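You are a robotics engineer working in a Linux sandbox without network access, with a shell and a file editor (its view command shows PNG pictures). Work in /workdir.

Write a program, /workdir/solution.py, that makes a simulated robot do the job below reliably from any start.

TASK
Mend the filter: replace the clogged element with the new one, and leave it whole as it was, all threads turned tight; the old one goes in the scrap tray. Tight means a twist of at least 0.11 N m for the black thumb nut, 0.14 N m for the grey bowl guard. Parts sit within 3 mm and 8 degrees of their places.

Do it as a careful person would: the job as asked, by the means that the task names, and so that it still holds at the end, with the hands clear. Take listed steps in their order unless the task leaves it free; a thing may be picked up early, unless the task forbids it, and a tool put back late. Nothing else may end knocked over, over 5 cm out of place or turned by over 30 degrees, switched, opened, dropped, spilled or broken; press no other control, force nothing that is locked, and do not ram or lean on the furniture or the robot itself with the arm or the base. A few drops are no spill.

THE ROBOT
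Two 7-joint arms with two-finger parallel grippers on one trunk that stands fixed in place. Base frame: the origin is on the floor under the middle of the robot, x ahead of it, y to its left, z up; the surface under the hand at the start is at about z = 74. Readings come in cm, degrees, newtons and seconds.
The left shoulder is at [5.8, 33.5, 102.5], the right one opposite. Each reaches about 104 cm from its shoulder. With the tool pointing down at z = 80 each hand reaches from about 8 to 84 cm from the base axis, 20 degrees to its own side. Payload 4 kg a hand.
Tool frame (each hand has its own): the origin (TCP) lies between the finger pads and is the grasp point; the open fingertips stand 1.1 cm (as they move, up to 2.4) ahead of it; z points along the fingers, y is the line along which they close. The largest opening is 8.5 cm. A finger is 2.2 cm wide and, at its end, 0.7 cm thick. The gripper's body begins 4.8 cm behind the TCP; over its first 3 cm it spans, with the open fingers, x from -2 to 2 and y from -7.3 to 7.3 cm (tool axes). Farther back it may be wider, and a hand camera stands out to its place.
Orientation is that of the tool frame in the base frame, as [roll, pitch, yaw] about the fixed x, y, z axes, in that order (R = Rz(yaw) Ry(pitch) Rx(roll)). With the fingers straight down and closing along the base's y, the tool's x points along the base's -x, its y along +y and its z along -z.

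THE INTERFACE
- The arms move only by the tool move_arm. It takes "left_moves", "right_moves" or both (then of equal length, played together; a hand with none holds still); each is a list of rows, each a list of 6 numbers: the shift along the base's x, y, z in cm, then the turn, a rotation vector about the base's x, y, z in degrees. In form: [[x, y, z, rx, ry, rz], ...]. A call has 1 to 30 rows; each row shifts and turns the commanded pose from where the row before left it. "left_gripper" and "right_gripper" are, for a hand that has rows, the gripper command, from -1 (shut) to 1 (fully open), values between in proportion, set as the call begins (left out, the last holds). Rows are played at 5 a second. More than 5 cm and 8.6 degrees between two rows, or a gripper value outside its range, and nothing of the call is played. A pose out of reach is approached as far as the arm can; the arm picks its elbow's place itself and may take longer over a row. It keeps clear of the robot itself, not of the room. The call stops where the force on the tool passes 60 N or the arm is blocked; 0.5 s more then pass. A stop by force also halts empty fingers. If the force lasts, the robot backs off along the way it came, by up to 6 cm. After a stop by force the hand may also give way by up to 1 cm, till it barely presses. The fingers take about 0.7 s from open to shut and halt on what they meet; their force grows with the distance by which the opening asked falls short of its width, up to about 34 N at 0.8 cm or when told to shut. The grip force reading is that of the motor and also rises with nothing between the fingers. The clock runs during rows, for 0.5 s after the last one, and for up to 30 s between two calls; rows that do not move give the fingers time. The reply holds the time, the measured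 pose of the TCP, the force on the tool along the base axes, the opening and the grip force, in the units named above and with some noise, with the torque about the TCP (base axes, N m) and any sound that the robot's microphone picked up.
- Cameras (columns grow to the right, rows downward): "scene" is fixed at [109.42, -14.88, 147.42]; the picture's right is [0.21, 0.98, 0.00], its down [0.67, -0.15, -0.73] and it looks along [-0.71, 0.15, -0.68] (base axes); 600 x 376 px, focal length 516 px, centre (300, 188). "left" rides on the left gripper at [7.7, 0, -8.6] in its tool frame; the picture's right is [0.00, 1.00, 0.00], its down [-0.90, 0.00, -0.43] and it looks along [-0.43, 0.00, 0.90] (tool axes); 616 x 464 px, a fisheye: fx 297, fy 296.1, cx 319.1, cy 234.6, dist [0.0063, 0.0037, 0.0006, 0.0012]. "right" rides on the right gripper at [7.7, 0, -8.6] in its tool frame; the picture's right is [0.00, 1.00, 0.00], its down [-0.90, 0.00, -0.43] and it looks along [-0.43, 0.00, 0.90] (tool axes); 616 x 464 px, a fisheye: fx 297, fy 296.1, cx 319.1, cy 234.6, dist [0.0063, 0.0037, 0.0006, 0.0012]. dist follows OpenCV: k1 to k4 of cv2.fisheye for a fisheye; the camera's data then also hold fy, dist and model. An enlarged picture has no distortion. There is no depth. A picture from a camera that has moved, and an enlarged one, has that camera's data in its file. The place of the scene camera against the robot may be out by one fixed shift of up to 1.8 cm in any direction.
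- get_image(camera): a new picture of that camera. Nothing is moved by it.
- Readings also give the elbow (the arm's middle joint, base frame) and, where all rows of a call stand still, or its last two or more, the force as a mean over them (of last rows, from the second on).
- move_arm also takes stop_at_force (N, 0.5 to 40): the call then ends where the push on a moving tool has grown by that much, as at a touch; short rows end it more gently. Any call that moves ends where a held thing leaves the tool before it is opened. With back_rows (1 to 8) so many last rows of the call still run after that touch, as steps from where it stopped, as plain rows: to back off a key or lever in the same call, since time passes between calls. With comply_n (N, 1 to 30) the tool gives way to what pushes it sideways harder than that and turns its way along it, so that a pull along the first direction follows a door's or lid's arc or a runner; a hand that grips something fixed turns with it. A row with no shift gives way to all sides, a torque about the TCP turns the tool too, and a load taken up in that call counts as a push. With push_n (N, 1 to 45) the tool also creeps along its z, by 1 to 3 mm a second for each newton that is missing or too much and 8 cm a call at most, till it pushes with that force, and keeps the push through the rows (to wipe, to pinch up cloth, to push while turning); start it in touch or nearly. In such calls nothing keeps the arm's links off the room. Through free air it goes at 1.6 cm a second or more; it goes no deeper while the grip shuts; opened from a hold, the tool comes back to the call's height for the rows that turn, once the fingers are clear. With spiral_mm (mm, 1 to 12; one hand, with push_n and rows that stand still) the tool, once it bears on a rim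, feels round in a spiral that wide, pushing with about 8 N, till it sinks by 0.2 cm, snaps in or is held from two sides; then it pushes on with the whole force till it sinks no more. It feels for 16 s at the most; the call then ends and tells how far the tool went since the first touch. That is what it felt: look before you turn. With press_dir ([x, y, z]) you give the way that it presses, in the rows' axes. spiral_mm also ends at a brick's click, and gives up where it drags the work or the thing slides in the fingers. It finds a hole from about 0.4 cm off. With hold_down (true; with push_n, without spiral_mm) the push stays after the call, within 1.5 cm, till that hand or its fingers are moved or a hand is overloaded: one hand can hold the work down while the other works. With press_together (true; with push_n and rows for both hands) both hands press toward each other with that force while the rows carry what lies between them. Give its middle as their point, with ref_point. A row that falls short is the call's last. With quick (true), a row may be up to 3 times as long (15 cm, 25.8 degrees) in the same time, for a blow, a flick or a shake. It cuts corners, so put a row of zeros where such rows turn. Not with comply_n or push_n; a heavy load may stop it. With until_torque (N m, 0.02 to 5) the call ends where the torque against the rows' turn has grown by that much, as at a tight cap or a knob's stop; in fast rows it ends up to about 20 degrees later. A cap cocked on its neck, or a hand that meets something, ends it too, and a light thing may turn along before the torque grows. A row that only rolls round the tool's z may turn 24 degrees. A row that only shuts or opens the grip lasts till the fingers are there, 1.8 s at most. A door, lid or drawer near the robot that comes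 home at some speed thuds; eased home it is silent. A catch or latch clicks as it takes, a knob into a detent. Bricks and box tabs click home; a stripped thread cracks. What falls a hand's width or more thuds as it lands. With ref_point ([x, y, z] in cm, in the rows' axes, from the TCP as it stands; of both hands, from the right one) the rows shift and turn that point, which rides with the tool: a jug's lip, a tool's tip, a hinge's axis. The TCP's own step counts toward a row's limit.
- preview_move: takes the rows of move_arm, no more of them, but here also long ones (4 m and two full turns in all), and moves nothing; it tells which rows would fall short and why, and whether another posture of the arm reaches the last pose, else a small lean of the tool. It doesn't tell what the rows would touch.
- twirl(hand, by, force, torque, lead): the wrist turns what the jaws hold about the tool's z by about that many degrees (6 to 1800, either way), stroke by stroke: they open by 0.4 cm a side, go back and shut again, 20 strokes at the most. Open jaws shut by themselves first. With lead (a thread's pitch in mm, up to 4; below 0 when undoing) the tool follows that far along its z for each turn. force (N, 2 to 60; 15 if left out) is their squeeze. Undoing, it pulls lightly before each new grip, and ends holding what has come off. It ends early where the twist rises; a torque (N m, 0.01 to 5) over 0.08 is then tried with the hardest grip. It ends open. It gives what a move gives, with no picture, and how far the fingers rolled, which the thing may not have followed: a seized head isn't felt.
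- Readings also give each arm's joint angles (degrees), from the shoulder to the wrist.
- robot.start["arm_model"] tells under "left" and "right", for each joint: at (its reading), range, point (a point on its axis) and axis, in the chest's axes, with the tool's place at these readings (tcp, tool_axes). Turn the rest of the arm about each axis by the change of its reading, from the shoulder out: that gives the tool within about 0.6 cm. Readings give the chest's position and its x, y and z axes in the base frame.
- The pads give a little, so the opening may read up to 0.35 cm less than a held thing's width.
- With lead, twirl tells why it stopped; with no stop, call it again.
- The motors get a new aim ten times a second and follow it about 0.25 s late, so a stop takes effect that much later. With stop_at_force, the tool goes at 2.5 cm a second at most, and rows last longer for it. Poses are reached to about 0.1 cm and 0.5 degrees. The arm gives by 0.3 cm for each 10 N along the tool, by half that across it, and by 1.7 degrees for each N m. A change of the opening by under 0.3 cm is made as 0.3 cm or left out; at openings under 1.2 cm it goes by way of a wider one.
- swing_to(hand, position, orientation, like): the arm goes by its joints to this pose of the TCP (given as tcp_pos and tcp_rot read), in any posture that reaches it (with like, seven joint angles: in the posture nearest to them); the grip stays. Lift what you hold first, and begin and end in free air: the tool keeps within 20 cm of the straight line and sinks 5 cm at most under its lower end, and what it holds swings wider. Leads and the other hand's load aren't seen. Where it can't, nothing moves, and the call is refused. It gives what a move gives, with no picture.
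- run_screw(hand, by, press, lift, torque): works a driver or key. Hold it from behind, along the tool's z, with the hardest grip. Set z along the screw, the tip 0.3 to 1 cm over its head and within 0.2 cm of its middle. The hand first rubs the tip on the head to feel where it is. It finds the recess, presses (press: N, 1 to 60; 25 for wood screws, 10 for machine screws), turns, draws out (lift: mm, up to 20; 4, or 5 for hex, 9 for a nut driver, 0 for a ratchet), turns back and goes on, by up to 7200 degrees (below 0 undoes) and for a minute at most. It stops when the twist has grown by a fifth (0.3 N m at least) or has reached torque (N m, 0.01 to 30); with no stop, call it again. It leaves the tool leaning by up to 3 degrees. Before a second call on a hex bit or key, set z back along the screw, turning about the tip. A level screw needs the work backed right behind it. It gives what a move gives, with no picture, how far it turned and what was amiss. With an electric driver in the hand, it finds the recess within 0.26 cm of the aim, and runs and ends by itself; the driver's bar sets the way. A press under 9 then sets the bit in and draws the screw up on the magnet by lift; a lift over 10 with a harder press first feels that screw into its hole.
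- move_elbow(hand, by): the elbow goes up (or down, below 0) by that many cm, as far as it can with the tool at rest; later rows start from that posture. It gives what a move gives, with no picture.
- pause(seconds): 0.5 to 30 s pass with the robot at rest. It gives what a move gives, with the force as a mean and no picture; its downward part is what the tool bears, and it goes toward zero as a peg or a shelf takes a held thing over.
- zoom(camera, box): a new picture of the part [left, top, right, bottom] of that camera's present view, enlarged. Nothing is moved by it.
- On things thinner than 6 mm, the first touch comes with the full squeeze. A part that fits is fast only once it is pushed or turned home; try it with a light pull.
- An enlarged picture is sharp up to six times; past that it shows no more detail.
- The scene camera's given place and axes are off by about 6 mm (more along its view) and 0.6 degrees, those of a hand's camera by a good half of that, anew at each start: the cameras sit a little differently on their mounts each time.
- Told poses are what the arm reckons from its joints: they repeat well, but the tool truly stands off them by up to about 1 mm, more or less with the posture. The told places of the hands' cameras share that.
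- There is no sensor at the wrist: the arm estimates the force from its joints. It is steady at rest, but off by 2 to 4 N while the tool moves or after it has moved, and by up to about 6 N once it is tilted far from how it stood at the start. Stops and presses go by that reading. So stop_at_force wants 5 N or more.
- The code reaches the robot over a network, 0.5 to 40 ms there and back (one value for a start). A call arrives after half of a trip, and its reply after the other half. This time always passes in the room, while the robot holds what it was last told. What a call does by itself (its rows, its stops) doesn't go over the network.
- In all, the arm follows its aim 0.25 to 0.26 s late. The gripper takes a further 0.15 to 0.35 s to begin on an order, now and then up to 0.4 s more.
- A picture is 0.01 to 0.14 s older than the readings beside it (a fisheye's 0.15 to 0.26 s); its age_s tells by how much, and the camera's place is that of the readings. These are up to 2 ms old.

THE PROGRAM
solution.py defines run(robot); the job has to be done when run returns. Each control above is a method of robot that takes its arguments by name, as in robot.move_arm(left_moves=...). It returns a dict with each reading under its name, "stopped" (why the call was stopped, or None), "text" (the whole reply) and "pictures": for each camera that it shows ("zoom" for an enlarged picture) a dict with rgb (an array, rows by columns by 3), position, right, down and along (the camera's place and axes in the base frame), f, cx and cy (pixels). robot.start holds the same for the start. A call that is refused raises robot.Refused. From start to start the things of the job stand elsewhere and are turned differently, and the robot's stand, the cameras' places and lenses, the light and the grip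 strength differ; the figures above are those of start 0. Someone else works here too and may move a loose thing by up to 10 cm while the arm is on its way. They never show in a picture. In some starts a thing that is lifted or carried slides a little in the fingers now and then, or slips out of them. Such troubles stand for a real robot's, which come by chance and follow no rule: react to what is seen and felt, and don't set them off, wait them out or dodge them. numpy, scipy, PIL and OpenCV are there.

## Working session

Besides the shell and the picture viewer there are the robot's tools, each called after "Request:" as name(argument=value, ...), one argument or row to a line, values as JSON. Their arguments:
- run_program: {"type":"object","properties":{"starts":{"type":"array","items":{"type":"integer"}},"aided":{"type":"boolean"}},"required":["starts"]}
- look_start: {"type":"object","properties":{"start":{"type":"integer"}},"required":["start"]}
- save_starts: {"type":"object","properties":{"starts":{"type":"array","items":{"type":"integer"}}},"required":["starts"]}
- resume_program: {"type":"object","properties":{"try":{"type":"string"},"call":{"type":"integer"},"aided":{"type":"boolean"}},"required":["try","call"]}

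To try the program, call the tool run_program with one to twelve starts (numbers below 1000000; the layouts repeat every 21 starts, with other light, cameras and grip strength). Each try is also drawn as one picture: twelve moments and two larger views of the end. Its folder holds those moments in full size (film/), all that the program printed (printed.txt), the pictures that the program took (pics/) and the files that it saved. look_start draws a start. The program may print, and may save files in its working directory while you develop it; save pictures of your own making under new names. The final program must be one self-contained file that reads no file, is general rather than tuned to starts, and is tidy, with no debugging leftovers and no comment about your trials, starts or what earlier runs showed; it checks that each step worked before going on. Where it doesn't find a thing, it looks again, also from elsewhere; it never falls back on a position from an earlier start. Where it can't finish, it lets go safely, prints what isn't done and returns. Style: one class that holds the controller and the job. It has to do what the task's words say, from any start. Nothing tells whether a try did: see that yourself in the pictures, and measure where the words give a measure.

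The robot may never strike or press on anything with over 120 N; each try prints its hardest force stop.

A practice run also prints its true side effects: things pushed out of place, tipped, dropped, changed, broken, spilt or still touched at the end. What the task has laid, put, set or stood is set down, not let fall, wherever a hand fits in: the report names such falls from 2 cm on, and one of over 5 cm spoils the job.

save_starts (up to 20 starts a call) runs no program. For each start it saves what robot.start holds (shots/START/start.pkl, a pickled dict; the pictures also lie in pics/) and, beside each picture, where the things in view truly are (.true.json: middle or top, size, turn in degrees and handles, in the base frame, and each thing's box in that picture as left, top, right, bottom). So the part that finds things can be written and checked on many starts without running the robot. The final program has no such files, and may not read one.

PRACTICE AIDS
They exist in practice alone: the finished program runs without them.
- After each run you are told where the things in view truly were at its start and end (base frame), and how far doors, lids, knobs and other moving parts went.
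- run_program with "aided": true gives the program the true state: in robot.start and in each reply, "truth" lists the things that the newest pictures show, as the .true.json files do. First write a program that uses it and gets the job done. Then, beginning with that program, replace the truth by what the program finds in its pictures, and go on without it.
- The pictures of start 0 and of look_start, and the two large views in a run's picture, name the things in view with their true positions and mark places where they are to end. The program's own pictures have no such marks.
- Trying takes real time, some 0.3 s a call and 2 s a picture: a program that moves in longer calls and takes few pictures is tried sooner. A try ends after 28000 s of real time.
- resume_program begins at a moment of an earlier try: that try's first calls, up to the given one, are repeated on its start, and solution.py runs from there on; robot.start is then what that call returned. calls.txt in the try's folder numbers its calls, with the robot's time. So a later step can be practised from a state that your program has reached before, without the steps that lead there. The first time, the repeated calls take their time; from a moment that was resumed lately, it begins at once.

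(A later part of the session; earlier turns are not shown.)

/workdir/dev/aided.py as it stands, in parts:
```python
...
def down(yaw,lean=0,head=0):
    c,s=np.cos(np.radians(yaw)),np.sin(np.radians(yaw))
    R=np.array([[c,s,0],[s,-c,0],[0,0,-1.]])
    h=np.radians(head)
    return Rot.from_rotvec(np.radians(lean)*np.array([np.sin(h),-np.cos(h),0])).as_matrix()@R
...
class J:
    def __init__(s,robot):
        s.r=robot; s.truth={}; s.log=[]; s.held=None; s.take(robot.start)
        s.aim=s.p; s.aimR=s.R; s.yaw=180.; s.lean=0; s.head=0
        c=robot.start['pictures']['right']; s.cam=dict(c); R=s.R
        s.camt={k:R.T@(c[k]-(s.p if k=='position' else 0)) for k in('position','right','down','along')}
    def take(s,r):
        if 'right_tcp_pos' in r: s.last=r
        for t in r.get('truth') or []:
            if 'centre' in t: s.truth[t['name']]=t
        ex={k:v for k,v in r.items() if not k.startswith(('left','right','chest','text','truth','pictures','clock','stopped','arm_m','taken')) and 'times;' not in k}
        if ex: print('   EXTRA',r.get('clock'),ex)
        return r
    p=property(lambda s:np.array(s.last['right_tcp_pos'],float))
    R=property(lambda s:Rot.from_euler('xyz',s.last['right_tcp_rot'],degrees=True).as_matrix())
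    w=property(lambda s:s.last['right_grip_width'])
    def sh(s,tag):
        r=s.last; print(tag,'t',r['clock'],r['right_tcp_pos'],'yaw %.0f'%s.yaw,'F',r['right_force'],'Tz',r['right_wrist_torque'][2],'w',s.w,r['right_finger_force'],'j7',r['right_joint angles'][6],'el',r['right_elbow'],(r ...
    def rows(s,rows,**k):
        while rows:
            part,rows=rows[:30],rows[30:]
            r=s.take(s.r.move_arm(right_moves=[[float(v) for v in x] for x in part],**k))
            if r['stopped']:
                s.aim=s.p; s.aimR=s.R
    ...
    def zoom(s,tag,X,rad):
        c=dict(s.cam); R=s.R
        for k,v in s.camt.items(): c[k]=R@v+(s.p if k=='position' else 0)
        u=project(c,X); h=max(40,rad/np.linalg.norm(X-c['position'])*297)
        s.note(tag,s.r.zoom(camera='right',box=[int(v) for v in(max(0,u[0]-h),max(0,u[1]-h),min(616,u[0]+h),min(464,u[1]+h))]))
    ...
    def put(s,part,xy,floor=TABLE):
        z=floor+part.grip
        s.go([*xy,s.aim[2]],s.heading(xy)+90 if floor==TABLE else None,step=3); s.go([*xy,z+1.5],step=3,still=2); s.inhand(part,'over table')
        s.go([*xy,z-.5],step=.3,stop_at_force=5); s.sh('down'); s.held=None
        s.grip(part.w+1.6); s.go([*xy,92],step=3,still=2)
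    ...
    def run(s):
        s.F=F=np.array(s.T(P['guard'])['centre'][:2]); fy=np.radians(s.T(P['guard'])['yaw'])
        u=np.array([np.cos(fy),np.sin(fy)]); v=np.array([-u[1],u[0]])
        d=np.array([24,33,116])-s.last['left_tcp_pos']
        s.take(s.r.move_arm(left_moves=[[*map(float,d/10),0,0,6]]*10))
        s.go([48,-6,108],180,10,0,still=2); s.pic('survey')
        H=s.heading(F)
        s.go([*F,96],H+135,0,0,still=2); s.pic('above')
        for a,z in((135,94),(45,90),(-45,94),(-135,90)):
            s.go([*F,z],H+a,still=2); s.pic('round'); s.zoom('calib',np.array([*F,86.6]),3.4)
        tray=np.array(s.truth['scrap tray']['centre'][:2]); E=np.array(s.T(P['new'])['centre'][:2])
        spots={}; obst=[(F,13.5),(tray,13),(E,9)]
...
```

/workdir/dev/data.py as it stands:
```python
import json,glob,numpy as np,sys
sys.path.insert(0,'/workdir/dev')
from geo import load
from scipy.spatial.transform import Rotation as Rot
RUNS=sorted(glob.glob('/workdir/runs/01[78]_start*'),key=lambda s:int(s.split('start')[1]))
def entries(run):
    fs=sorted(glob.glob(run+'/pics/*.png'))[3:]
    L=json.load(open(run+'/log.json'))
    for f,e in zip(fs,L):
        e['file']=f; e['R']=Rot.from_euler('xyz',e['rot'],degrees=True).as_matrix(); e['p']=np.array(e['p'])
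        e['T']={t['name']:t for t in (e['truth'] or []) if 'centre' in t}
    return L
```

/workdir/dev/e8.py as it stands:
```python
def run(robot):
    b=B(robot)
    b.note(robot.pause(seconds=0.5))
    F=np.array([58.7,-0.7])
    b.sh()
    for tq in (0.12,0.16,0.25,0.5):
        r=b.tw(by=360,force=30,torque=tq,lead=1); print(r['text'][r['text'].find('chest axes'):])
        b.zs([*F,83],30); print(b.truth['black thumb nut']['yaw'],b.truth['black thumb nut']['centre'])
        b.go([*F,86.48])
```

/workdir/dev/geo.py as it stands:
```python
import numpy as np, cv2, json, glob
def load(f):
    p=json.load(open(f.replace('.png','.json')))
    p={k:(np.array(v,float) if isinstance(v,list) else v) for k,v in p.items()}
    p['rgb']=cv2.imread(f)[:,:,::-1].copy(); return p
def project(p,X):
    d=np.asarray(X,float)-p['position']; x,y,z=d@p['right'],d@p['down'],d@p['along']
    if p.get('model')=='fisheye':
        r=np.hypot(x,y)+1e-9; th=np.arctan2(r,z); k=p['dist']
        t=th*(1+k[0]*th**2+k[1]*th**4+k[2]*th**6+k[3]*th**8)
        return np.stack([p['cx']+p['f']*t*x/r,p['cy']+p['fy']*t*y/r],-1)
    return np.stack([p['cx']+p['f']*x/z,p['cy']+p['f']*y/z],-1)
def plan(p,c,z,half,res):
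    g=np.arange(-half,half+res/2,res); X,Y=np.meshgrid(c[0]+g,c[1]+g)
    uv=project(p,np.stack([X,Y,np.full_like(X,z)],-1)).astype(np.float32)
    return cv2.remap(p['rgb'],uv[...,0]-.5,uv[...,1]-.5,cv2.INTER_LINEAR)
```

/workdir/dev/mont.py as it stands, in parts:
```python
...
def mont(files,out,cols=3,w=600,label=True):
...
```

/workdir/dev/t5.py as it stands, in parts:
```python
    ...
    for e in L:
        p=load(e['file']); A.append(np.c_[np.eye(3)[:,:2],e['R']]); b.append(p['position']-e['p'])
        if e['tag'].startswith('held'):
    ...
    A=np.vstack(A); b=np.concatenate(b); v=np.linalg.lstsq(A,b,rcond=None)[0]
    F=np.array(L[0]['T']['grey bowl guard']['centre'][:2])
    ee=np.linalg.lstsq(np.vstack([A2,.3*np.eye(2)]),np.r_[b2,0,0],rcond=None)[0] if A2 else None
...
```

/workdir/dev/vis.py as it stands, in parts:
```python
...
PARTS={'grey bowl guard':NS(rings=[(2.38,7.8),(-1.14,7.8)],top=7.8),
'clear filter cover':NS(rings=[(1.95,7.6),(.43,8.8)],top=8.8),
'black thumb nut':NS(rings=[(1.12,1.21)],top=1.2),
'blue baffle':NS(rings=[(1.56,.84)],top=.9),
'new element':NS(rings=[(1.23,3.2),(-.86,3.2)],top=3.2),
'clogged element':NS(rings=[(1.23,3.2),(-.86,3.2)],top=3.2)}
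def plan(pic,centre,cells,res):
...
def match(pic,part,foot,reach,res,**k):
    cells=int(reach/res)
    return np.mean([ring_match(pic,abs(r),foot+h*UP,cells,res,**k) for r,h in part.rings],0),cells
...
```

```bash
cd /workdir; cat > dev/main.py <<'E'
"""Replaces the clogged element of an air filter, using the right arm and its hand camera.

Lengths are in cm and angles in degrees, in the base frame. A part's place is the middle
of its foot. The hand's posture is a yaw and a tilt about the closing line, which thus
stays level. Parts are found by the circular edges of their tops.
"""
from collections import namedtuple

import cv2
import numpy as np
from scipy import ndimage
from scipy.optimize import least_squares
from scipy.spatial.transform import Rotation

UP = np.array([0.0, 0.0, 1.0])
STILL = [0.0] * 6

# width: between the fingers; grip: height of the TCP over the foot; seat: height of the foot
# over the bench when fitted; over: height of what it is fitted over; rings: (radius, height)
# of its edges, holes with a radius below 0; face: radii of the top between which it has the
# colour given by red (level) and blue (share of red); thread: (pitch, turns, torque to aim at).
Part = namedtuple('Part', 'name width radius height grip seat over rings face red blue thread')
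GUARD = Part('bowl guard', 4.76, 2.8, 7.8, 6.8, 4.76, 13.4, ((2.38, 7.8), (-1.14, 7.8)),
             (1.4, 2.1), (35, 225), (0.5, 1.25), (0.2, 2, 0.24))
COVER = Part('filter cover', 3.96, 2.0, 8.8, 6.6, 4.6, 11.1, ((1.945, 7.6), (0.43, 8.8)),
             (0.9, 1.7), (70, 256), (0.2, 0.95), None)
NUT = Part('thumb nut', 2.24, 1.15, 1.2, 2.55, 9.9, 10.8, ((1.11, 1.21),),
           (0.45, 0.9), (0, 85), (0.3, 1.4), (0.1, 6, 0.18))
BAFFLE = Part('baffle', 3.05, 1.55, 0.9, 2.5, 9.0, 10.8, ((1.55, 0.84),),
              (0.6, 1.3), (10, 170), (1.1, 5.0), None)
NEW = Part('new element', 2.46, 1.25, 3.2, 3.4, 5.8, 10.8, ((1.218, 3.2), (-0.852, 3.2)),
           (0.9, 1.18), (110, 256), (0.52, 1.2), None)
OLD = NEW._replace(name='clogged element', red=(30, 200), blue=(0.2, 0.7))

NOMINAL_BENCH = 74.0
TRAY_FLOOR, TRAY_HEIGHT = 0.4, 2.8
FINGER_REACH = 2.4      # from the TCP to the tips of nearly shut fingers
WRIST_LENGTH = 31.0     # from the wrist's middle to the TCP
ARM_REACH = 72.3        # from the shoulder to the wrist's middle
YAW_RANGE = 135         # either way from the arm's heading
STROKE = 245            # one turn of the wrist on a thread
TRAVEL_HEIGHT = 17.0    # of the empty hand over the bench
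LOOK_HEIGHT = 4.5       # of the TCP over a part for a close look
SEATED = 0.3
ATTEMPTS = 6
MAP_CELLS, MAP_STEP = 76, 0.5
SURVEY_POINTS = ((46, -11), (48, -1), (44, 12), (46, -26), (34, -6))


def tool_axes(yaw, tilt):
    """The tool frame with its x toward yaw and the fingers tilted that way from straight down."""
    return Rotation.from_euler('ZXY', [yaw, 180, tilt], degrees=True).as_matrix()


def at(point, height):
    return np.array([point[0], point[1], height], float)


def apart(a, b):
    """The level distance between points, or arrays of points."""
    return np.linalg.norm(np.asarray(a)[..., :2] - np.asarray(b)[..., :2], axis=-1)


def project(pic, points):
    """Pixel coordinates of points in a pinhole or fisheye picture."""
    rays = points - pic['position']
    x, y, z = rays @ pic['right'], rays @ pic['down'], rays @ pic['along']
    if pic.get('model') == 'fisheye':
        side = np.hypot(x, y) + 1e-9
        angle = np.arctan2(side, z)
        gain = angle * np.polyval([*pic['dist'][::-1], 1], angle ** 2) / side
    else:
        gain = 1 / z
    return pic['cx'] + pic['f'] * gain * x, pic['cy'] + pic.get('fy', pic['f']) * gain * y


def sample(pic, points):
    """The colours that a picture shows at a 2-D array of points."""
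    columns, rows = (np.float32(c - 0.5) for c in project(pic, points))
    return cv2.remap(np.float32(pic['rgb']), columns, rows, cv2.INTER_LINEAR)


def grid(centre, cells, step):
    """A level square of points, reaching so many cells from its centre."""
    x, y = np.mgrid[-cells:cells + 1, -cells:cells + 1] * step
    return centre + np.stack([x, y, np.zeros_like(x)], -1)


def edge_field(plan):
    """Edges as cosine and sine of twice their normal's angle, of length 1 where they are clear."""
    gx, gy = np.gradient(cv2.GaussianBlur(np.log(plan + 20), (0, 0), 0.8), axis=(0, 1))
    energy = (gx * gx + gy * gy).sum(-1) + 0.04 ** 2
    return np.dstack([(gx * gx - gy * gy).sum(-1) / energy, (2 * gx * gy).sum(-1) / energy])


def ring_scores(pic, part, centre, cells, step, scale=1.0):
    """How well (up to 1) the part, standing at each point of a grid, fits in edges and colour."""
    margin = int(part.radius * scale / step) + 3
    x, y = np.mgrid[-margin:margin + 1, -margin:margin + 1]
    distance, twice = np.hypot(x, y) * step / scale, 2 * np.arctan2(y, x)
    plans = [sample(pic, grid(centre + h * UP, cells + margin, step)) for _, h in part.rings]
    scores = 0
    for (radius, _), plan in zip(part.rings, plans):
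        band = np.exp(-((distance - abs(radius)) / step) ** 2)
        template = np.dstack([band * np.cos(twice), band * np.sin(twice)]) / band.sum()
        scores += cv2.matchTemplate(np.float32(edge_field(plan)), np.float32(template), cv2.TM_CCORR)
    face = np.float32((distance >= part.face[0]) & (distance <= part.face[1]))
    colour = cv2.filter2D(plans[0], -1, face / face.sum())[margin:-margin, margin:-margin]
    red, blue = colour[..., 0], colour[..., 2] / (colour[..., 0] + 1)
    right_colour = ((part.red[0] <= red) & (red <= part.red[1])
                    & (part.blue[0] <= blue) & (blue <= part.blue[1]))
    return scores / len(part.rings) * right_colour


def best_of(scores, points):
    index = np.unravel_index(scores.argmax(), scores.shape)
    return scores[index], points[index]


def fit_rings(pic, part, foot, scale):
    """Refines a part's place and apparent scale; also gives the share of its outline that fits."""
    away = foot - pic['position']
    angles = np.arctan2(away[1], away[0]) + np.linspace(-1.85, 1.85, 75)
    outward = np.stack([np.cos(angles), np.sin(angles), 0 * angles], -1)
    across = np.linspace(-0.3, 0.3, 61)
    change = np.array([0, 0, scale - 1.0])
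    for window in (0.22, 0.1, 0.05):
        terms, shifts, weights = [], [], []
        for radius, height in part.rings:
            term = np.c_[outward[:, :2], np.full(len(angles), radius)]
            radii = radius + (term @ change)[:, None] + across
            profile = np.log(sample(pic, foot + height * UP + outward[:, None] * radii[..., None]) + 20)
            slope = np.linalg.norm(np.gradient(cv2.GaussianBlur(profile, (9, 1), 1.5), axis=1), axis=-1)
            edge = np.arange(len(angles)), (slope * np.exp(-0.5 * (across / window) ** 2)).argmax(1)
            terms.append(term)
            shifts.append(radii[edge] - radius)
            weights.append(slope[edge] / (slope[edge] + 0.01))
        terms, shifts, weights = map(np.concatenate, (terms, shifts, weights))
        for tolerance in window / np.array([1, 2, 3, 3]):
            weighted = terms.T * weights / (1 + ((shifts - terms @ change) / tolerance) ** 2) ** 2
            change = np.linalg.solve(weighted @ terms + 1e-3 * np.eye(3), weighted @ shifts)
    support = np.mean(weights * (abs(shifts - terms @ change) < 0.03))
    return foot + at(change, 0), 1 + change[2], support


def locate(pic, part, near, reach=1.8):
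    """The place of a part that stands near a point, its distance taken from its size; or None."""
    step = 0.08
    cells = int(reach / step)
    points = grid(near, cells, step)
    matches = [(*best_of(ring_scores(pic, part, near, cells, step, scale), points), scale)
               for scale in (0.92, 0.96, 1.0, 1.04, 1.08)]
    score, foot, scale = max(matches, key=lambda match: match[0])
    if score < 0.55:
        return None
    foot, scale, support = fit_rings(pic, part, foot, scale)
    if support < 0.4:
        return None
    top = part.rings[0][1] * UP
    return pic['position'] + (foot + top - pic['position']) / scale - top


def warm_colours(plan):
    """How strongly each pixel is orange like the bench, and whether it is red like the tray."""
    red, green, blue = plan.transpose(2, 0, 1)
    warmth = red - blue
    reddish = green - blue < 0.29 * warmth
    return warmth * ~reddish, reddish & (warmth > 0.4 * red) & (red > 60)


def hand_spheres(opening):
    """The hand, its camera and the wrist as rows of x, y, z and radius in the tool frame."""
    side = opening / 2
    fingers = [[0, sign * y, z, radius] for sign in (-1, 1) for y, z, radius in (
        (side + 0.2, 1.4, 1.0), (side + 0.7, -0.5, 1.3), (side + 1.4, -3, 1.6), (3.4 + side / 2, -6, 2))]
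    return np.array(fingers + [[0, 0, -8.5, 4], [7.7, 0, -9.8, 2.6], [0, 0, -13, 4.5],
                               [0, 0, -20, 6.5], [0, 0, -30, 6]])


class FilterMender:
    """The arm's controller and the job. A step that goes wrong raises RuntimeError."""

    def __init__(self, robot):
        self.robot = robot
        self.state = robot.start
        self.shoulder = (np.array(self.state['chest position'])
                         + np.array(self.state['arm_model']['right']['point'][1]) @ self.state['chest axes'])
        self.adopt_pose()
        camera = self.state['pictures']['right']
        self.lens = dict(camera, position=(camera['position'] - self.tcp) @ self.axes,
                         **{k: camera[k] @ self.axes for k in ('right', 'down', 'along')})
        self.lens_turn = np.zeros(3)
        self.bench = NOMINAL_BENCH
        self.axis = None            # the point of the bench under the filter's middle
        self.tray = None            # the point of the bench under the tray's middle
        self.cells = self.room = self.ground = self.fixtures = None
        self.places = {}            # where each loose part was last known to be
        self.fitted = [OLD, BAFFLE, NUT, COVER, GUARD]
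        self.mistakes = []          # (part, place) of sightings that a close look disproved
        self.held = None
        self.hold = np.zeros(3)     # the held part's foot in the tool frame

    # ---- Arm ----

    @property
    def tcp(self):
        return np.array(self.state['right_tcp_pos'], float)

    @property
    def axes(self):
        return Rotation.from_euler('xyz', self.state['right_tcp_rot'], degrees=True).as_matrix()

    @property
    def foot(self):
        return self.tcp + self.axes @ self.hold

    def heading(self, point):
        return np.degrees(np.arctan2(point[1] - self.shoulder[1], point[0] - self.shoulder[0]))

    def reaches(self, point, yaw, tilt):
        wrist = point - WRIST_LENGTH * tool_axes(yaw, tilt)[:, 2]
        return np.linalg.norm(wrist - self.shoulder) < ARM_REACH

    def adopt_pose(self):
        """Takes the measured pose as the commanded one, as the robot does after a stop."""
        self.aim, self.aim_axes = self.tcp, self.axes
        closing = self.axes[:, 1]
        yaw = np.degrees(np.arctan2(closing[0], -closing[1]))
        rough = self.heading(self.tcp) + self.state['right_joint angles'][6]
        self.yaw = rough + (yaw - rough + 180) % 360 - 180
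        self.tilt = np.degrees(np.arcsin(self.axes[2, 0]))

    def play(self, rows, **options):
        """Plays rows on the right arm; True if they ended early at a touch that was asked for."""
        stopped = None
        while rows and not stopped:
            batch, rows = np.array(rows[:30], float), rows[30:]
            self.state = self.robot.move_arm(right_moves=batch.tolist(), **options)
            stopped = self.state['stopped']
            for row in batch:
                self.aim = self.aim + row[:3]
                self.aim_axes = Rotation.from_rotvec(row[3:], degrees=True).as_matrix() @ self.aim_axes
        if stopped or 'push_n' in options:
            self.adopt_pose()
        if self.held and (self.state['right_grip_width'] < self.held.width - 0.5
                          or 'left the tool' in (stopped or '')):
            self.places[self.held], self.held = at(self.foot, self.bench), None
            raise RuntimeError('it slipped out of the fingers')
        if stopped and 'stop_at_force' not in options and 'push_n' not in options:
            raise RuntimeError(stopped)
        return bool(stopped)

    def move(self, point, yaw=None, tilt=None, step=3.0, rest=0, **options):
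        """Takes the TCP along a straight line, the hand turning evenly on the way."""
        start = np.array([self.yaw, self.tilt])
        end = np.array([self.yaw if yaw is None else yaw, self.tilt if tilt is None else tilt])
        shift = point - self.aim
        count = int(max(np.linalg.norm(shift) / step, abs(end - start).sum() / 7.5)) + 1
        rows, before = [], self.aim_axes
        for posture in np.linspace(start, end, count + 1)[1:]:
            after = tool_axes(*posture)
            rows.append([*shift / count, *Rotation.from_matrix(after @ before.T).as_rotvec(degrees=True)])
            before = after
        self.yaw, self.tilt = end
        return self.play(rows + [STILL] * rest, **options)

    def settle(self, point, yaw=None, tilt=None):
        """Works off the small difference between the measured pose and the one wanted."""
        self.yaw = self.yaw if yaw is None else yaw
        self.tilt = self.tilt if tilt is None else tilt
        wanted = tool_axes(self.yaw, self.tilt)
        for _ in range(3):
            shift = point - self.tcp
            turn = Rotation.from_matrix(wanted @ self.axes.T).as_rotvec(degrees=True)
            if np.linalg.norm(shift) < 0.05 and np.linalg.norm(turn[:2]) < 0.3:
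                break
            if np.linalg.norm(shift) > 1.5:
                raise RuntimeError('the hand does not get to its place')
            self.play([[*shift, *turn]])
            self.aim, self.aim_axes = point, wanted

    def roll(self, angle, rise=0.0):
        """Turns the upright hand about its own axis, anticlockwise from above."""
        count = int(abs(angle) / 23.5) + 1
        self.yaw += angle
        self.play([[0, 0, rise / count, 0, 0, angle / count]] * count)

    def open_to(self, opening):
        self.play([STILL], right_gripper=float(np.clip(opening / 4.25 - 1, -1, 1)))

    def close_on(self, part):
        self.open_to(0)
        if abs(self.state['right_grip_width'] - part.width) > 0.3:
            raise RuntimeError('it is not between the fingers')

    def hand_for(self, foot, yaw, tilt):
        """Where the TCP has to be for the held part to stand at foot."""
        return foot - tool_axes(yaw, tilt) @ self.hold

    def rise(self):
        """Goes straight up until hand and load clear everything on the bench."""
        if self.held:
            lift = self.bench + self.held.over + 1.3 - self.foot[2]
        else:
            lift = self.bench + TRAVEL_HEIGHT - self.tcp[2]
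        if lift > 0.2:
            self.move(self.aim + lift * UP, step=1.5 if self.held else 3.0)

    def travel(self, point, yaw, tilt=0.0):
        """Goes to a point by way of a safe height, and comes to rest there."""
        if apart(point, self.aim) > 1 or abs(yaw - self.yaw) + abs(tilt - self.tilt) > 10:
            self.rise()
        if point[2] < self.aim[2] - 0.2:
            self.move(at(point, self.aim[2]), yaw, tilt)
        self.move(point, yaw, tilt, rest=2)

    def approach(self, point, yaw, tilt):
        """Lowers the open hand round a part."""
        if self.move(point, yaw, tilt, step=0.8, stop_at_force=9):
            raise RuntimeError('the fingers met something')
        self.settle(point)

    def sink(self, foot, yaw, tilt):
        """Lowers the held part toward foot until it is borne; gives the height left over."""
        self.move(self.hand_for(foot - 0.9 * UP, yaw, tilt), yaw, tilt, step=0.5, stop_at_force=6)
        return self.foot[2] - foot[2]

    def release(self):
        part, self.held = self.held, None
        self.places[part] = self.foot
        self.open_to(part.width + 1.6)

    # ---- Looking ----

    def picture(self, around=None, radius=0.0):
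        """The hand camera's view, whole or enlarged round a point, with its calibrated pose."""
        if around is None:
            pic = self.robot.get_image(camera='right')['pictures']['right']
        else:
            point = (around - self.tcp) @ self.axes
            half = max(40, self.lens['f'] * radius / np.linalg.norm(point - self.lens['position']))
            size = np.array(self.lens['rgb'].shape[1::-1])
            middle = np.clip(project(self.lens, point), half, size - half)
            box = [int(v) for v in (*middle - half, *middle + half)]
            pic = self.robot.zoom(camera='right', box=box)['pictures']['zoom']
        turn = Rotation.from_rotvec(self.axes @ self.lens_turn).as_matrix()
        return dict(pic, position=self.tcp + self.axes @ self.lens['position'],
                    **{k: turn @ pic[k] for k in ('right', 'down', 'along')})

    def measure(self, part, near):
        """The place of a part from an enlarged picture taken where the hand is; or None."""
        return locate(self.picture(near + part.rings[0][1] * UP, part.radius + 1.6), part, near)

    def seat(self, part):
        return self.axis + part.seat * UP

    def find_on_filter(self, part):
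        """The place of a part on the filter, seated or caught higher up; or None."""
        point = self.seat(part) + (part.height + LOOK_HEIGHT) * UP
        self.open_to(part.width + 2)
        self.travel(point, np.clip(self.yaw, *self.heading(point) + np.array([-1, 1]) * YAW_RANGE))
        for gap in np.arange(0.3, part.over - part.seat, 2.0):
            foot = self.measure(part, self.seat(part) + gap * UP)
            if foot is not None and apart(foot, self.axis) < 0.7 and foot[2] > self.seat(part)[2] - 0.5:
                return foot
        return None

    def find_filter(self):
        """Finds the guard's top where two views agree on it; gives the views."""
        centre, cells, step = np.array([55, -5, self.bench + GUARD.seat]), 280, 0.12
        views, scores = [], []
        for point in SURVEY_POINTS:
            self.move(at(point, self.bench + 34), 175, -10, rest=2)
            views.append(self.picture())
            scores.append(ndimage.maximum_filter(ring_scores(views[-1], GUARD, centre, cells, step), 9))
            if len(views) > 1:
                agreed = ndimage.uniform_filter(np.sort(scores, axis=0)[-2], 5)
                score, foot = best_of(agreed, grid(centre, cells, step))
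                if score > 0.5:
                    self.axis = at(foot, self.bench)
                    return views
        raise RuntimeError('the filter was not found')

    def calibrate(self):
        """Fixes the filter's axis, the bench's height and the camera's mount; gives the views.

        The camera circles the guard's top, so that the errors of its mount turn with the hand.
        """
        views, sightings = [], []
        heading, top = self.heading(self.axis), GUARD.height * UP
        self.move(at(self.axis, self.bench + 21), heading + YAW_RANGE, 0)
        for turn, height in ((135, 20), (45, 16.5), (-45, 20), (-135, 16.5)):
            self.move(at(self.axis, self.bench + height), heading + turn, rest=2)
            views.append((self.picture(), self.tcp, self.axes))
            foot = self.measure(GUARD, self.seat(GUARD))
            if foot is not None:
                sightings.append((self.tcp, self.axes, (foot + top - self.tcp) @ self.axes))
        if len(sightings) < 3:
            raise RuntimeError('the guard could not be measured')

        def misfit(guess, height):
            shift, turn, xy = np.split(guess, [3, 6])
            terms = [shift / 0.4, turn / 0.007]
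            for tcp, axes, seen in sightings:
                mount = self.lens['position']
                ray = axes @ Rotation.from_rotvec(turn).apply(seen - mount)
                miss = tcp + axes @ (mount + shift) + ray - at(xy, height)
                along = miss @ ray / (ray @ ray) * ray
                terms.append((miss - along) / 0.02 + along / 0.08)
            return np.concatenate(terms)

        def solve():
            height = self.seat(GUARD)[2] + GUARD.height
            return least_squares(misfit, np.r_[np.zeros(6), self.axis[:2]], args=(height,)).x

        self.feel_bench_height(solve()[6:])
        shift, self.lens_turn, xy = np.split(solve(), [3, 6])
        self.lens['position'] = self.lens['position'] + shift
        self.axis = at(xy, self.bench)
        return [pic for pic, _, _ in views]

    def feel_bench_height(self, xy):
        """Touches the guard's top with both fingertips, either side of the cover's nipple."""
        tips = GUARD.seat + GUARD.height + FINGER_REACH - 0.07
        self.open_to(3.0)
        self.move(at(xy, self.aim[2]))
        if not self.move(at(xy, self.bench + tips - 2), step=0.3, stop_at_force=6):
            raise RuntimeError('the guard was not felt')
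        self.bench = self.tcp[2] - tips
        self.rise()

    def find_tray(self, views, near):
        """The point under the middle of the red tray; or None."""
        points = grid(at(near, self.bench + TRAY_HEIGHT), MAP_CELLS, MAP_STEP)
        found = []
        for view in views:
            labels, count = ndimage.label(ndimage.binary_opening(warm_colours(sample(view, points))[1]))
            if count:
                patch = points[labels == np.bincount(labels.ravel())[1:].argmax() + 1]
                middle, sides, _ = cv2.minAreaRect(np.float32(patch[:, :2]))
                found.append((abs(max(sides) - 11.7) + abs(min(sides) - 9.7), middle))
        misfit, middle = min(found, default=(np.inf, None))
        return at(middle, self.bench) if misfit < 4 else None

    def map_bench(self, views):
        """Marks as free what looks like bare bench in any view, and guesses the height of the rest."""
        self.cells = grid(self.axis, MAP_CELLS, MAP_STEP)
        radius = apart(self.cells, self.axis)
        oranges, reds = zip(*(warm_colours(sample(view, self.cells)) for view in views))
        orange = np.max([o / (np.percentile(o[radius < 20], 80) + 1) for o in oranges], axis=0)
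        free = ndimage.binary_opening(ndimage.median_filter(orange, 3) > 0.72, iterations=2)
        free |= apart(self.cells, self.places[NEW]) < 2
        self.room = ndimage.distance_transform_edt(free & (ndimage.median_filter(orange, 5) > 0.8)) * MAP_STEP
        inside = ndimage.distance_transform_edt(~free) * MAP_STEP
        heights = np.minimum(2.2 * inside, 27)
        heights[(np.sum(reds, axis=0) > 0) & (apart(self.cells, self.tray) < 9)] = TRAY_HEIGHT
        heights[radius < 9] = np.where(radius < 5, 4.8, 2.0)[radius < 9]
        self.ground = (inside < 2) | (radius < 9) | (apart(self.cells, self.tray) < 9)
        self.fixtures = np.dstack([self.cells[..., :2], np.full_like(heights, 0.4), heights])[::2, ::2][~free[::2, ::2]]

    def spot(self, part, views, near):
        """The likeliest place of a part that stands on the bench within sight; or None."""
        centre, cells, step = at(near, self.bench), 250, 0.12
        points = grid(centre, cells, step)
        scores = np.max([ring_scores(view, part, centre, cells, step) for view in views], axis=0)
        if self.ground is not None:
            index = (points[..., :2] - self.axis[:2]) / MAP_STEP + MAP_CELLS
            scores *= ndimage.map_coordinates(self.ground, index.transpose(2, 0, 1), order=0)
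        for mistaken, place in self.mistakes:
            if mistaken is part:
                scores[apart(points, place) < 1] = 0
        score, foot = best_of(scores, points)
        return foot if score > (0.55 if part in (GUARD, COVER) else 0.72) else None

    def look_around(self, near):
        """Yields views of the bench, first from over a point, then from elsewhere."""
        stations = [(near, None), (near, -100), (near, 100)]
        if self.room is not None:
            open_bench = self.cells[self.room > 3]
            for angle in np.radians([180, 270, 0, 90, 225, 315]):
                wish = self.axis[:2] + 17 * np.array([np.cos(angle), np.sin(angle)])
                stations.append((open_bench[apart(open_bench, wish).argmin()], 0))
        for point, turn in stations:
            point = at(point, self.bench + 19)
            while not self.reaches(point, 0, 0):
                point += at(self.shoulder - point, 0) * 0.02
            heading = self.heading(point)
            yaw = np.clip(self.yaw, heading - YAW_RANGE, heading + YAW_RANGE) if turn is None else heading + turn
            self.travel(point, yaw)
            yield self.picture()

    def survey(self):
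        """Finds the filter, the new element and the tray, and maps the bench between them."""
        shift = (np.array([24, 33, self.bench + 42]) - self.state['left_tcp_pos']) / 12
        self.state = self.robot.move_arm(left_moves=[[*shift.tolist(), 0, 0, 5]] * 12)
        views = self.find_filter() + self.calibrate()
        more_views = self.look_around(self.axis)
        while True:
            self.places[NEW] = self.spot(NEW, views, self.axis)
            self.tray = self.find_tray(views, self.axis)
            if self.places[NEW] is not None and self.tray is not None:
                return self.map_bench(views)
            views.append(next(more_views, None))
            if views[-1] is None:
                raise RuntimeError('the new element or the tray was not found')

    # ---- Planning ----

    def obstacles(self, but):
        """What is on the bench, but for one part, as columns: rows of x, y, radius and height."""
        columns = [[*self.axis[:2], 2.6, 6.0], [*self.axis[:2], 0.4, 10.8]]
        columns += [[*self.axis[:2], p.radius, p.seat + p.height] for p in self.fitted if p is not but]
        columns += [[*place[:2], p.radius, p.height] for p, place in self.places.items() if p is not but]
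        return np.vstack([self.fixtures, columns])

    def grip_point(self, part, foot, yaw, tilt):
        """The TCP for a grip with the ends of the fingers, which keep above the part's foot."""
        height = part.grip - 2 + 0.9 * abs(np.sin(np.radians(tilt)))
        return foot + height * UP - 2 * tool_axes(yaw, tilt)[:, 2]

    def best_posture(self, part, foot):
        """The clearance, yaw and tilt of the hand that suit a part standing at foot best."""
        columns = self.obstacles(but=part)
        columns = columns[apart(columns, foot) < 26]
        spheres = hand_spheres(part.width + 1.6)
        best = (-np.inf, -np.inf, None, None)
        for tilt in range(0, 36, 7):
            for yaw in self.heading(foot) + np.arange(-YAW_RANGE, YAW_RANGE + 1, 15):
                point = self.grip_point(part, foot, yaw, tilt)
                if not self.reaches(point + (part.over + 1.3) * UP, yaw, tilt):
                    continue
                centres = point + spheres[:, :3] @ tool_axes(yaw, tilt).T
                beside = np.maximum(apart(centres[:, None], columns) - columns[:, 2], 0)
                above = np.maximum(centres[:, None, 2] - self.bench - columns[:, 3], 0)
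                clearance = (np.hypot(beside, above) - spheres[:, 3:]).min()
                merit = min(clearance, 2) - 0.06 * tilt - 0.001 * abs(yaw - self.yaw)
                best = max(best, (merit, clearance, yaw, tilt))
        if best[2] is None:
            raise RuntimeError('it is out of reach')
        return best[1:]

    def parking_place(self, part):
        """A free place near the filter that leaves the hand room there and at everything else."""
        tall = part.height > 5
        cost = apart(self.cells, self.axis) + 8 * np.maximum(part.radius + 3.5 - self.room, 0)
        neighbours = [(self.axis, 13 if tall else 11), (self.tray, 14 if tall else 11)]
        neighbours += [(place, 11.5 if tall or p.height > 5 else 8)
                       for p, place in self.places.items() if p is not part]
        for place, distance in neighbours:
            cost += 6 * np.maximum(distance - apart(self.cells, place), 0)
        cost[(self.room < part.radius + 1) | (apart(self.cells, self.shoulder) > 67)] = np.inf
        for _ in range(12):
            merit, place = best_of(-cost, self.cells)
            if np.isfinite(merit) and self.best_posture(part, place)[0] > 1:
                return place
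            cost[apart(self.cells, place) < 2] = np.inf
        raise RuntimeError('there is no free place on the bench')

    # ---- Handling ----

    def take_hold(self, part, foot):
        """Notes a part as held; the fingers have centred it along their closing line."""
        self.held, self.hold = part, (foot - self.tcp) @ self.axes * [1, 0, 1]
        self.places.pop(part, None)
        if part in self.fitted:
            self.fitted.remove(part)

    def pick(self, part):
        """Finds a part on the bench and grips it."""
        self.open_to(part.width + 1.6)
        near = self.places[part]
        foot = next((f for f in (self.spot(part, [view], near) for view in self.look_around(near))
                     if f is not None), None)
        if foot is None:
            raise RuntimeError('it was not found standing on the bench')
        self.places[part] = foot
        clearance, yaw, tilt = self.best_posture(part, foot)
        if clearance < -0.7:
            raise RuntimeError('there is no room for the hand')
        self.travel(foot + (part.height + LOOK_HEIGHT) * UP, yaw, tilt)
        seen = self.measure(part, foot)
        if seen is None:
            self.mistakes.append((part, foot))
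            raise RuntimeError('it is no longer where it was seen')
        if abs(seen[2] - self.bench) < 0.3:
            ray = seen + part.rings[0][1] * UP - self.tcp - self.axes @ self.lens['position']
            seen = seen + ray * (self.bench - seen[2]) / ray[2]
        self.places[part] = seen
        self.move(at(self.grip_point(part, seen, yaw, tilt), self.aim[2]))
        self.approach(self.grip_point(part, seen, yaw, tilt), yaw, tilt)
        self.close_on(part)
        self.take_hold(part, seen)

    def set_down(self, place, yaw, tilt):
        """Stands the held part at a place, by touch, and looks that it stands there."""
        part = self.held
        self.travel(self.hand_for(place + 2.5 * UP, yaw, tilt), yaw, tilt)
        gap = self.sink(place, yaw, tilt)
        if gap > 1.2:
            gap = self.sink(place, yaw, tilt)
        if not -0.55 < gap < 1.2:
            self.room[apart(self.cells, place) < 4] = 0
            raise RuntimeError('it did not come to stand on a level surface')
        self.release()
        self.move(at(self.aim, place[2] + part.height + LOOK_HEIGHT), rest=2)
        if self.measure(part, place) is None:
            raise RuntimeError('it is not standing where it was set down')

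    def park(self):
        place = self.parking_place(self.held)
        yaw = self.best_posture(self.held, place)[1] if abs(self.tilt) < 2 else self.yaw
        self.set_down(place, yaw, self.tilt if abs(self.tilt) >= 2 else 0)

    def unscrew(self, part, foot):
        """Turns a part anticlockwise, stroke by stroke, until a light pull lifts it."""
        pitch, turns, _ = part.thread
        point = at(self.axis, foot[2] + part.grip)
        to_go = turns * 360 if foot[2] < self.seat(part)[2] + SEATED else 0
        highest = self.seat(part)[2] + part.grip + pitch * turns + 0.05
        yaw = self.heading(point) - STROKE / 2
        self.roll(yaw - self.yaw)
        self.approach(point, yaw, 0)
        for _ in range(int(turns * 360 / STROKE) + 5):
            self.close_on(part)
            rise = np.clip(highest - point[2], 0, pitch * STROKE / 360)
            self.roll(STROKE, rise)
            point, to_go = point + rise * UP, to_go - STROKE
            if to_go < 0:
                before = self.tcp[2]
                self.play([[0, 0, 0.12, 0, 0, 0]] * 3 + [STILL] * 2)
                if self.tcp[2] - before > 0.22 and self.state['right_force'][2] > -3.5:
                    return
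                self.play([[0, 0, -0.12, 0, 0, 0]] * 3)
            self.open_to(part.width + 1.2)
            self.roll(-STROKE)
            self.settle(point)
        raise RuntimeError('it does not come off its thread')

    def lift_off(self, part, foot):
        """Takes a part that is at foot off the filter."""
        gap = foot[2] - self.seat(part)[2]
        foot = at(foot, self.seat(part)[2]) if gap < SEATED else foot
        if part.thread and gap < part.thread[0] * part.thread[1] + SEATED:
            self.unscrew(part, foot)
            foot = self.tcp - part.grip * UP
        else:
            self.approach(foot + part.grip * UP, self.yaw, 0)
            self.close_on(part)
        self.take_hold(part, foot)
        self.rise()

    def insert(self):
        """Lowers the held part onto the filter, feeling for the way in where it catches."""
        part, tilt = self.held, self.tilt if abs(self.tilt) >= 2 else 0
        yaw = self.yaw if tilt else self.heading(self.axis) + 90
        rest = self.seat(part) + (part.thread[0] * part.thread[1] if part.thread else 0) * UP
        above = self.hand_for(at(rest, self.bench + part.over + 1.3), yaw, tilt)
        self.travel(above, yaw, tilt)
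        self.settle(above)
        gap = self.sink(rest, yaw, tilt)
        for width in (2, 3, 4):
            if gap < 0.15:
                break
            self.play([STILL] * 2, push_n=8, spiral_mm=width, press_dir=[0, 0, -1])
            gap = self.foot[2] - rest[2]
        if gap > 0.8:
            raise RuntimeError('it does not go in')
        self.release()

    def tighten(self, part, foot):
        """Runs a part down its thread and turns it until the wrist feels the torque."""
        pitch, turns, torque = part.thread
        lowest = self.seat(part)[2] + part.grip
        angle = 360 * np.clip((foot[2] - self.seat(part)[2]) / pitch + 1, 0.5, turns) - 50
        strokes = int(angle / STROKE) + 1
        stroke = angle / strokes
        point = at(self.axis, lowest + pitch * (angle + 50) / 360)
        yaw = self.heading(point) + STROKE / 2
        self.roll(yaw - self.yaw)
        self.approach(point, yaw, 0)
        for _ in range(strokes):
            self.close_on(part)
            self.roll(-stroke, -pitch * stroke / 360 - 0.08)
            point = point - pitch * stroke / 360 * UP
            self.open_to(part.width + 1.2)
            self.roll(stroke)
            self.settle(point)
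        self.roll(-STROKE / 3)
        self.settle(point)
        for _ in range(4):
            self.state = self.robot.twirl(hand='right', by=360, force=30, torque=torque, lead=10 * pitch)
            self.adopt_pose()
            if 'rose to the torque' in (self.state['stopped'] or ''):
                return
            self.settle(at(self.axis, lowest), tilt=0)
        raise RuntimeError('it does not get tight')

    # ---- The job ----

    def is_at_filter(self, part):
        return part in self.fitted or apart(self.places[part], self.axis) < 3

    def get(self, part):
        """Takes a part in hand, from the filter or from the bench."""
        foot = self.find_on_filter(part) if self.is_at_filter(part) else None
        if foot is not None:
            return self.lift_off(part, foot)
        self.places.setdefault(part, self.axis)
        self.pick(part)

    def take_off(self, part):
        self.get(part)
        self.park()

    def look_for_tray(self):
        for view in self.look_around(self.tray):
            tray = self.find_tray([view], self.tray)
            if tray is not None:
                return tray
        raise RuntimeError('the tray was not found')

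    def scrap(self, part):
        self.get(part)
        self.tray = self.look_for_tray()
        place = self.tray + TRAY_FLOOR * UP
        self.set_down(place, *self.best_posture(part, place)[1:])
        self.tray = self.look_for_tray()
        if apart(self.places[part], self.tray) > 3.5:
            raise RuntimeError('it is not in the tray')

    def put_on(self, part):
        """Fits a part, tightens it if it has a thread, and looks that it is seated."""
        slack = SEATED + (part.thread[0] * part.thread[1] if part.thread else 0)
        foot = self.find_on_filter(part) if self.is_at_filter(part) else None
        if foot is None or foot[2] > self.seat(part)[2] + slack:
            if foot is None:
                self.pick(part)
            else:
                self.lift_off(part, foot)
            self.insert()
            foot = self.find_on_filter(part)
        if part.thread and foot is not None and foot[2] < self.seat(part)[2] + slack:
            self.tighten(part, foot)
            foot = self.find_on_filter(part)
        if foot is None or abs(foot[2] - self.seat(part)[2]) > SEATED:
            raise RuntimeError('it is not seated')
        self.places.pop(part)
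        self.fitted.append(part)

    def get_clear(self):
        """Sets down whatever is held and takes the open hand up and away."""
        for _ in range(3):
            try:
                if self.held:
                    self.park()
                if self.state['right_grip_width'] < 7.5:
                    self.open_to(self.state['right_grip_width'] + 2)
                return self.rise()
            except (RuntimeError, self.robot.Refused) as trouble:
                print(f'While getting clear: {trouble}.')

    def persist(self, step, part):
        for _ in range(ATTEMPTS):
            try:
                return step(part)
            except (RuntimeError, self.robot.Refused) as trouble:
                print(f'The {part.name}: {trouble}.')
                self.get_clear()
        raise RuntimeError(f'gave up on the {part.name}')

    def run(self):
        steps = [('take off', self.take_off, part) for part in (GUARD, COVER, NUT, BAFFLE)]
        steps += [('scrap', self.scrap, OLD)]
        steps += [('fit', self.put_on, part) for part in (NEW, BAFFLE, NUT, COVER, GUARD)]
        try:
            self.survey()
            while steps:
                self.persist(*steps[0][1:])
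                steps.pop(0)
            print('Done: the new element is in, the threads are tight, the old element is in the tray.')
        except (RuntimeError, self.robot.Refused) as trouble:
            print(f'Stopped: {trouble}. Not done:', ', '.join(f'{s[0]} the {s[2].name}' for s in steps))
        self.get_clear()


def run(robot):
    FilterMender(robot).run()
E
python3 -c "
import sys; sys.path.insert(0,'dev')
import main,numpy as np
print(main.tool_axes(30,10).round(3), main.tool_axes(180,0).round(2))"
```

```text
[[ 0.853  0.5    0.15 ]
 [ 0.492 -0.866  0.087]
 [ 0.174  0.    -0.985]] [[-1.  0.  0.]
 [ 0.  1.  0.]
 [ 0.  0. -1.]]
```

```bash
cd /workdir; cat > dev/t6.py <<'E'
import sys,pickle,time; sys.path.insert(0,'dev')
from data import *; import main as M; from main import *; from mont import mont
from types import SimpleNamespace as NS
np.set_printoptions(precision=2,suppress=True,linewidth=220)
N={'grey bowl guard':GUARD,'clear filter cover':COVER,'black thumb nut':NUT,'blue baffle':BAFFLE,'new element':NEW,'clogged element':OLD}
stats={}; ims=[]
for run in RUNS:
    s=int(run.split('start')[1]); L=entries(run); st=pickle.load(open(f'shots/{s}/start.pkl','rb'))
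    rb=NS(start=st); J=FilterMender(rb); F=np.array(L[0]['T']['grey bowl guard']['centre'][:2])
    def setp(e): J.state=dict(J.state,right_tcp_pos=e['p'],right_tcp_rot=e['rot'])
    def pic(e):
        setp(e); p=load(e['file']); rb.get_image=lambda camera:{'pictures':{'right':p}}; return J.picture()
    J.axis=at(F,74); it=iter([e for e in L if e['tag'] in('round','calib')])
    J.move=lambda *a,**k:None; J.feel_bench_height=lambda xy:None
    real=J.picture
    def fake(*a):
        e=next(it); setp(e); p=load(e['file']); rb.get_image=lambda camera:{'pictures':{'right':p}}; return real()
    J.picture=fake; J.calibrate(); J.picture=real
    views=[pic(e) for e in L if e['tag'] in('survey','round')]
    t0=time.time(); J.places[NEW]=J.spot(NEW,views,J.axis); J.tray=J.find_tray(views,J.axis); J.map_bench(views)
    T={k:v for e in L[:10] for k,v in e['T'].items()}
    o=[]
    for P in(GUARD,COVER,NUT,BAFFLE):
        J.fitted.remove(P); pl=J.parking_place(P); o.append((pl[:2],np.array(J.best_posture(P,pl))-[0,J.heading(pl),0])); J.places[P]=pl
    J.fitted=[]
    print(s,'axis',J.axis[:2]-F,'E',J.places[NEW][:2]-T['new element']['centre'][:2],'tray',J.tray[:2]-T['scrap tray']['centre'][:2],'postE',np.array(J.best_posture(NEW,J.places[NEW]))-[0,J.heading(J.places[NEW]),0],'postT',np.array(J.best_posture(OLD,J.tray+.4*UP)),[x[1][0].round(1) for x in o],'%.1fs'%(time.time()-t0))
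    im=sample(views[0],grid(J.axis,152,.25)).astype(np.uint8)[::-1,::-1,::-1].copy()
    px=lambda p:(int(152-(p[1]-J.axis[1])*4),int(152-(p[0]-J.axis[0])*4))
    for f in J.fixtures[::1]: cv2.circle(im,px(f),0,(0,int(f[3]*9),0),-1)
    for P,pl in J.places.items(): cv2.circle(im,px(pl),int(P.radius*4),(255,0,0),2)
    ims.append(im)
    del J.places[GUARD]
    for e in L:
        kind,_,name=e['tag'].partition(' ')
        if kind in('on','fitted','near') and name in e['T']:
            t=e['T'][name]; true=at(np.array(t['centre'][:2])+J.axis[:2]-F,t['foot_top_z'][0]); p=pic(e)
            f=locate(p,N[name],true+[.3,.2,.3])
            stats.setdefault(e['tag'],[]).append(np.full(3,np.nan) if f is None else (f-true)@e['R'])
            if kind!='near':
                for P in N.values():
                    if P is not N[name] and {P,N[name]}!={NEW,OLD} and P.seat+P.height>N[name].seat+N[name].height:
                        f=locate(p,P,J.seat(P))
                        if f is not None: print('  FALSE',e['tag'],P.name,f-J.seat(P))
        if kind=='far':
            t=e['T'][name]; f=J.spot(N[name],[pic(e)],np.array(t['centre'])+[5,5,0])
            if f is None or apart(f,t['centre'])>.5: print('  FAR',name,f,t['centre'])
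        if e['tag'] in('tray','in tray'):
            f=J.find_tray([pic(e)],J.tray)
            if f is None or apart(f,T['scrap tray']['centre'])>.7: print('  TRAY',e['tag'],f,T['scrap tray']['centre'])
for k,v in sorted(stats.items()):
    v=np.array(v); print(k.ljust(28),'miss',np.isnan(v[:,0]).sum(),np.nanmean(v,0),np.nanstd(v,0),np.nanmax(abs(v),0))
mont(ims,'pics/m.png',5,380)
E
python3 dev/t6.py
```

```text
0 axis [-0.01  0.03] E [0.21 0.01] tray [ 0.24 -0.22] postE [  1.99 135.     0.  ] postT [ -0.94 174.56   0.  ] [np.float64(4.6), np.float64(3.8), np.float64(2.1), np.float64(2.1)] 1.9s
  FALSE on clogged element thumb nut [-0.51  0.75 -0.39]
1 axis [-0.03  0.04] E [-0.13  0.24] tray [-0.08 -0.46] postE [1.81 0.   7.  ] postT [ -0.9  151.53   0.  ] [np.float64(6.7), np.float64(4.3), np.float64(2.4), np.float64(2.5)] 1.8s
  FALSE on clogged element thumb nut [-0.43  0.77 -0.42]
2 axis [-0.01  0.05] E [ 0.09 -0.03] tray [0.99 0.3 ] postE [ 1.43 60.    0.  ] postT [ -0.92 166.31   0.  ] [np.float64(3.7), np.float64(5.0), np.float64(2.3), np.float64(2.1)] 1.5s
  FALSE on clogged element thumb nut [-0.35  0.74 -0.51]
3 axis [0.06 0.06] E [0.06 0.04] tray [ 0.14 -0.31] postE [  4.84 135.     0.  ] postT [ -0.95 155.69   0.  ] [np.float64(6.7), np.float64(5.1), np.float64(2.0), np.float64(2.0)] 1.8s
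  FALSE on clogged element thumb nut [-0.58  0.68 -0.4 ]
  FALSE fitted blue baffle filter cover [-1.48  0.88 -0.27]
5 axis [-0.04 -0.09] E [-0.1  -0.13] tray [-0.12 -0.46] postE [  2.39 135.     0.  ] postT [ -1.   176.84   0.  ] [np.float64(5.9), np.float64(3.0), np.float64(2.1), np.float64(2.8)] 1.8s
  FALSE on clogged element thumb nut [-0.35  0.78 -0.39]
6 axis [0.03 0.09] E [-0.05 -0.11] tray [-0.07  0.24] postE [ 3.13 45.   14.  ] postT [ -1.   151.73   0.  ] [np.float64(6.2), np.float64(3.9), np.float64(3.3), np.float64(2.6)] 1.3s
  FALSE on clogged element thumb nut [-0.44  0.77 -0.31]
  FALSE fitted blue baffle filter cover [-0.96  0.56 -1.26]
7 axis [-0.01  0.03] E [ 0.29 -0.05] tray [ 0.29 -0.47] postE [  1.67 -30.    28.  ] postT [ -0.78 151.25   0.  ] [np.float64(5.8), np.float64(3.9), np.float64(3.1), np.float64(2.3)] 1.3s
  FALSE on clogged element thumb nut [-0.51  0.77 -0.2 ]
  FALSE fitted new element bowl guard [ 0.42  0.15 -0.99]
  FALSE fitted new element filter cover [ 0.66 -0.02 -0.18]
  FALSE fitted new element thumb nut [0.37 0.08 0.01]
8 axis [-0.02  0.07] E [-0.02  0.05] tray [-0.09 -0.06] postE [ 2.1  0.  14. ] postT [ -1.   177.12   0.  ] [np.float64(6.5), np.float64(4.3), np.float64(2.1), np.float64(2.6)] 1.7s
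  FALSE on black thumb nut bowl guard [-0.03 -0.03 -1.6 ]
  FALSE on clogged element thumb nut [-0.32  0.85 -0.46]
9 axis [-0.11  0.15] E [-0.03  0.19] tray [ 0.14 -0.1 ] postE [ 1.98 60.    0.  ] postT [ -1.   181.87   0.  ] [np.float64(4.3), np.float64(5.6), np.float64(2.0), np.float64(2.1)] 1.9s
  FALSE on clogged element thumb nut [-0.36  0.7  -0.39]
10 axis [0.03 0.02] E [-0.03 -0.02] tray [ 0.78 -0.48] postE [ 1.09 45.    0.  ] postT [ -0.92 150.92   0.  ] [np.float64(3.7), np.float64(4.3), np.float64(2.1), np.float64(2.5)] 1.7s
  FALSE on clogged element thumb nut [-0.39  0.63 -0.54]
11 axis [0.03 0.01] E [0.09 0.01] tray [ 0.48 -0.49] postE [ 2.01 90.    0.  ] postT [ -0.92 150.93   0.  ] [np.float64(6.7), np.float64(4.3), np.float64(2.4), np.float64(3.0)] 1.4s
  FALSE on clogged element thumb nut [-0.4   0.72 -0.4 ]
13 axis [ 0.02 -0.07] E [0.1  0.01] tray [ 0.57 -0.57] postE [ 4.39 60.    7.  ] postT [ -0.85 116.45   0.  ] [np.float64(6.5), np.float64(4.3), np.float64(2.1), np.float64(2.8)] 1.7s
  FALSE on clogged element thumb nut [-0.32  0.81 -0.34]
  FALSE fitted new element thumb nut [ 0.9   0.26 -0.05]
17 axis [-0.04  0.  ] E [-0.06 -0.02] tray [0.2  0.07] postE [ 0.82 15.    0.  ] postT [ -1.   142.03   0.  ] [np.float64(6.2), np.float64(3.5), np.float64(2.7), np.float64(4.1)] 1.7s
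  FALSE on clogged element thumb nut [ 0.02 -0.64 -2.52]
19 axis [ 0.01 -0.04] E [ 0.09 -0.12] tray [ 1.04 -0.03] postE [  2.92 135.     0.  ] postT [ -0.83 136.27   0.  ] [np.float64(3.7), np.float64(5.0), np.float64(2.3), np.float64(2.1)] 1.8s
fitted black thumb nut       miss 0 [ 0.04  0.01 -0.02] [0.03 0.02 0.05] [0.11 0.07 0.12]
fitted blue baffle           miss 0 [-0.04 -0.01  0.05] [0.04 0.04 0.05] [0.1  0.1  0.11]
fitted clear filter cover    miss 0 [ 0.07 -0.02 -0.02] [0.05 0.04 0.05] [0.14 0.08 0.11]
fitted grey bowl guard       miss 0 [-0.04  0.01  0.07] [0.06 0.02 0.1 ] [0.11 0.04 0.2 ]
fitted new element           miss 0 [-0.01  0.    0.01] [0.04 0.03 0.07] [0.1  0.07 0.13]
near black thumb nut         miss 0 [ 0.01 -0.02 -0.02] [0.04 0.05 0.04] [0.09 0.09 0.11]
near blue baffle             miss 0 [-0.01  0.01  0.02] [0.03 0.05 0.04] [0.05 0.08 0.07]
near clear filter cover      miss 0 [ 0.09  0.   -0.08] [0.04 0.03 0.06] [0.14 0.05 0.19]
near grey bowl guard         miss 0 [-0.03 -0.02  0.03] [0.08 0.06 0.11] [0.18 0.18 0.29]
near new element             miss 0 [-0.01 -0.01  0.02] [0.06 0.03 0.05] [0.11 0.08 0.12]
on black thumb nut           miss 0 [-0.02 -0.01  0.03] [0.03 0.02 0.04] [0.07 0.04 0.1 ]
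on blue baffle               miss 0 [-0.03 -0.    0.03] [0.02 0.02 0.05] [0.07 0.03 0.09]
on clear filter cover        miss 0 [ 0.06 -0.01 -0.04] [0.06 0.04 0.05] [0.17 0.15 0.1 ]
on clogged element           miss 0 [-0.01 -0.01 -0.01] [0.04 0.05 0.06] [0.07 0.09 0.13]
on grey bowl guard           miss 0 [ 0.   -0.    0.05] [0.04 0.03 0.05] [0.09 0.05 0.12]
```

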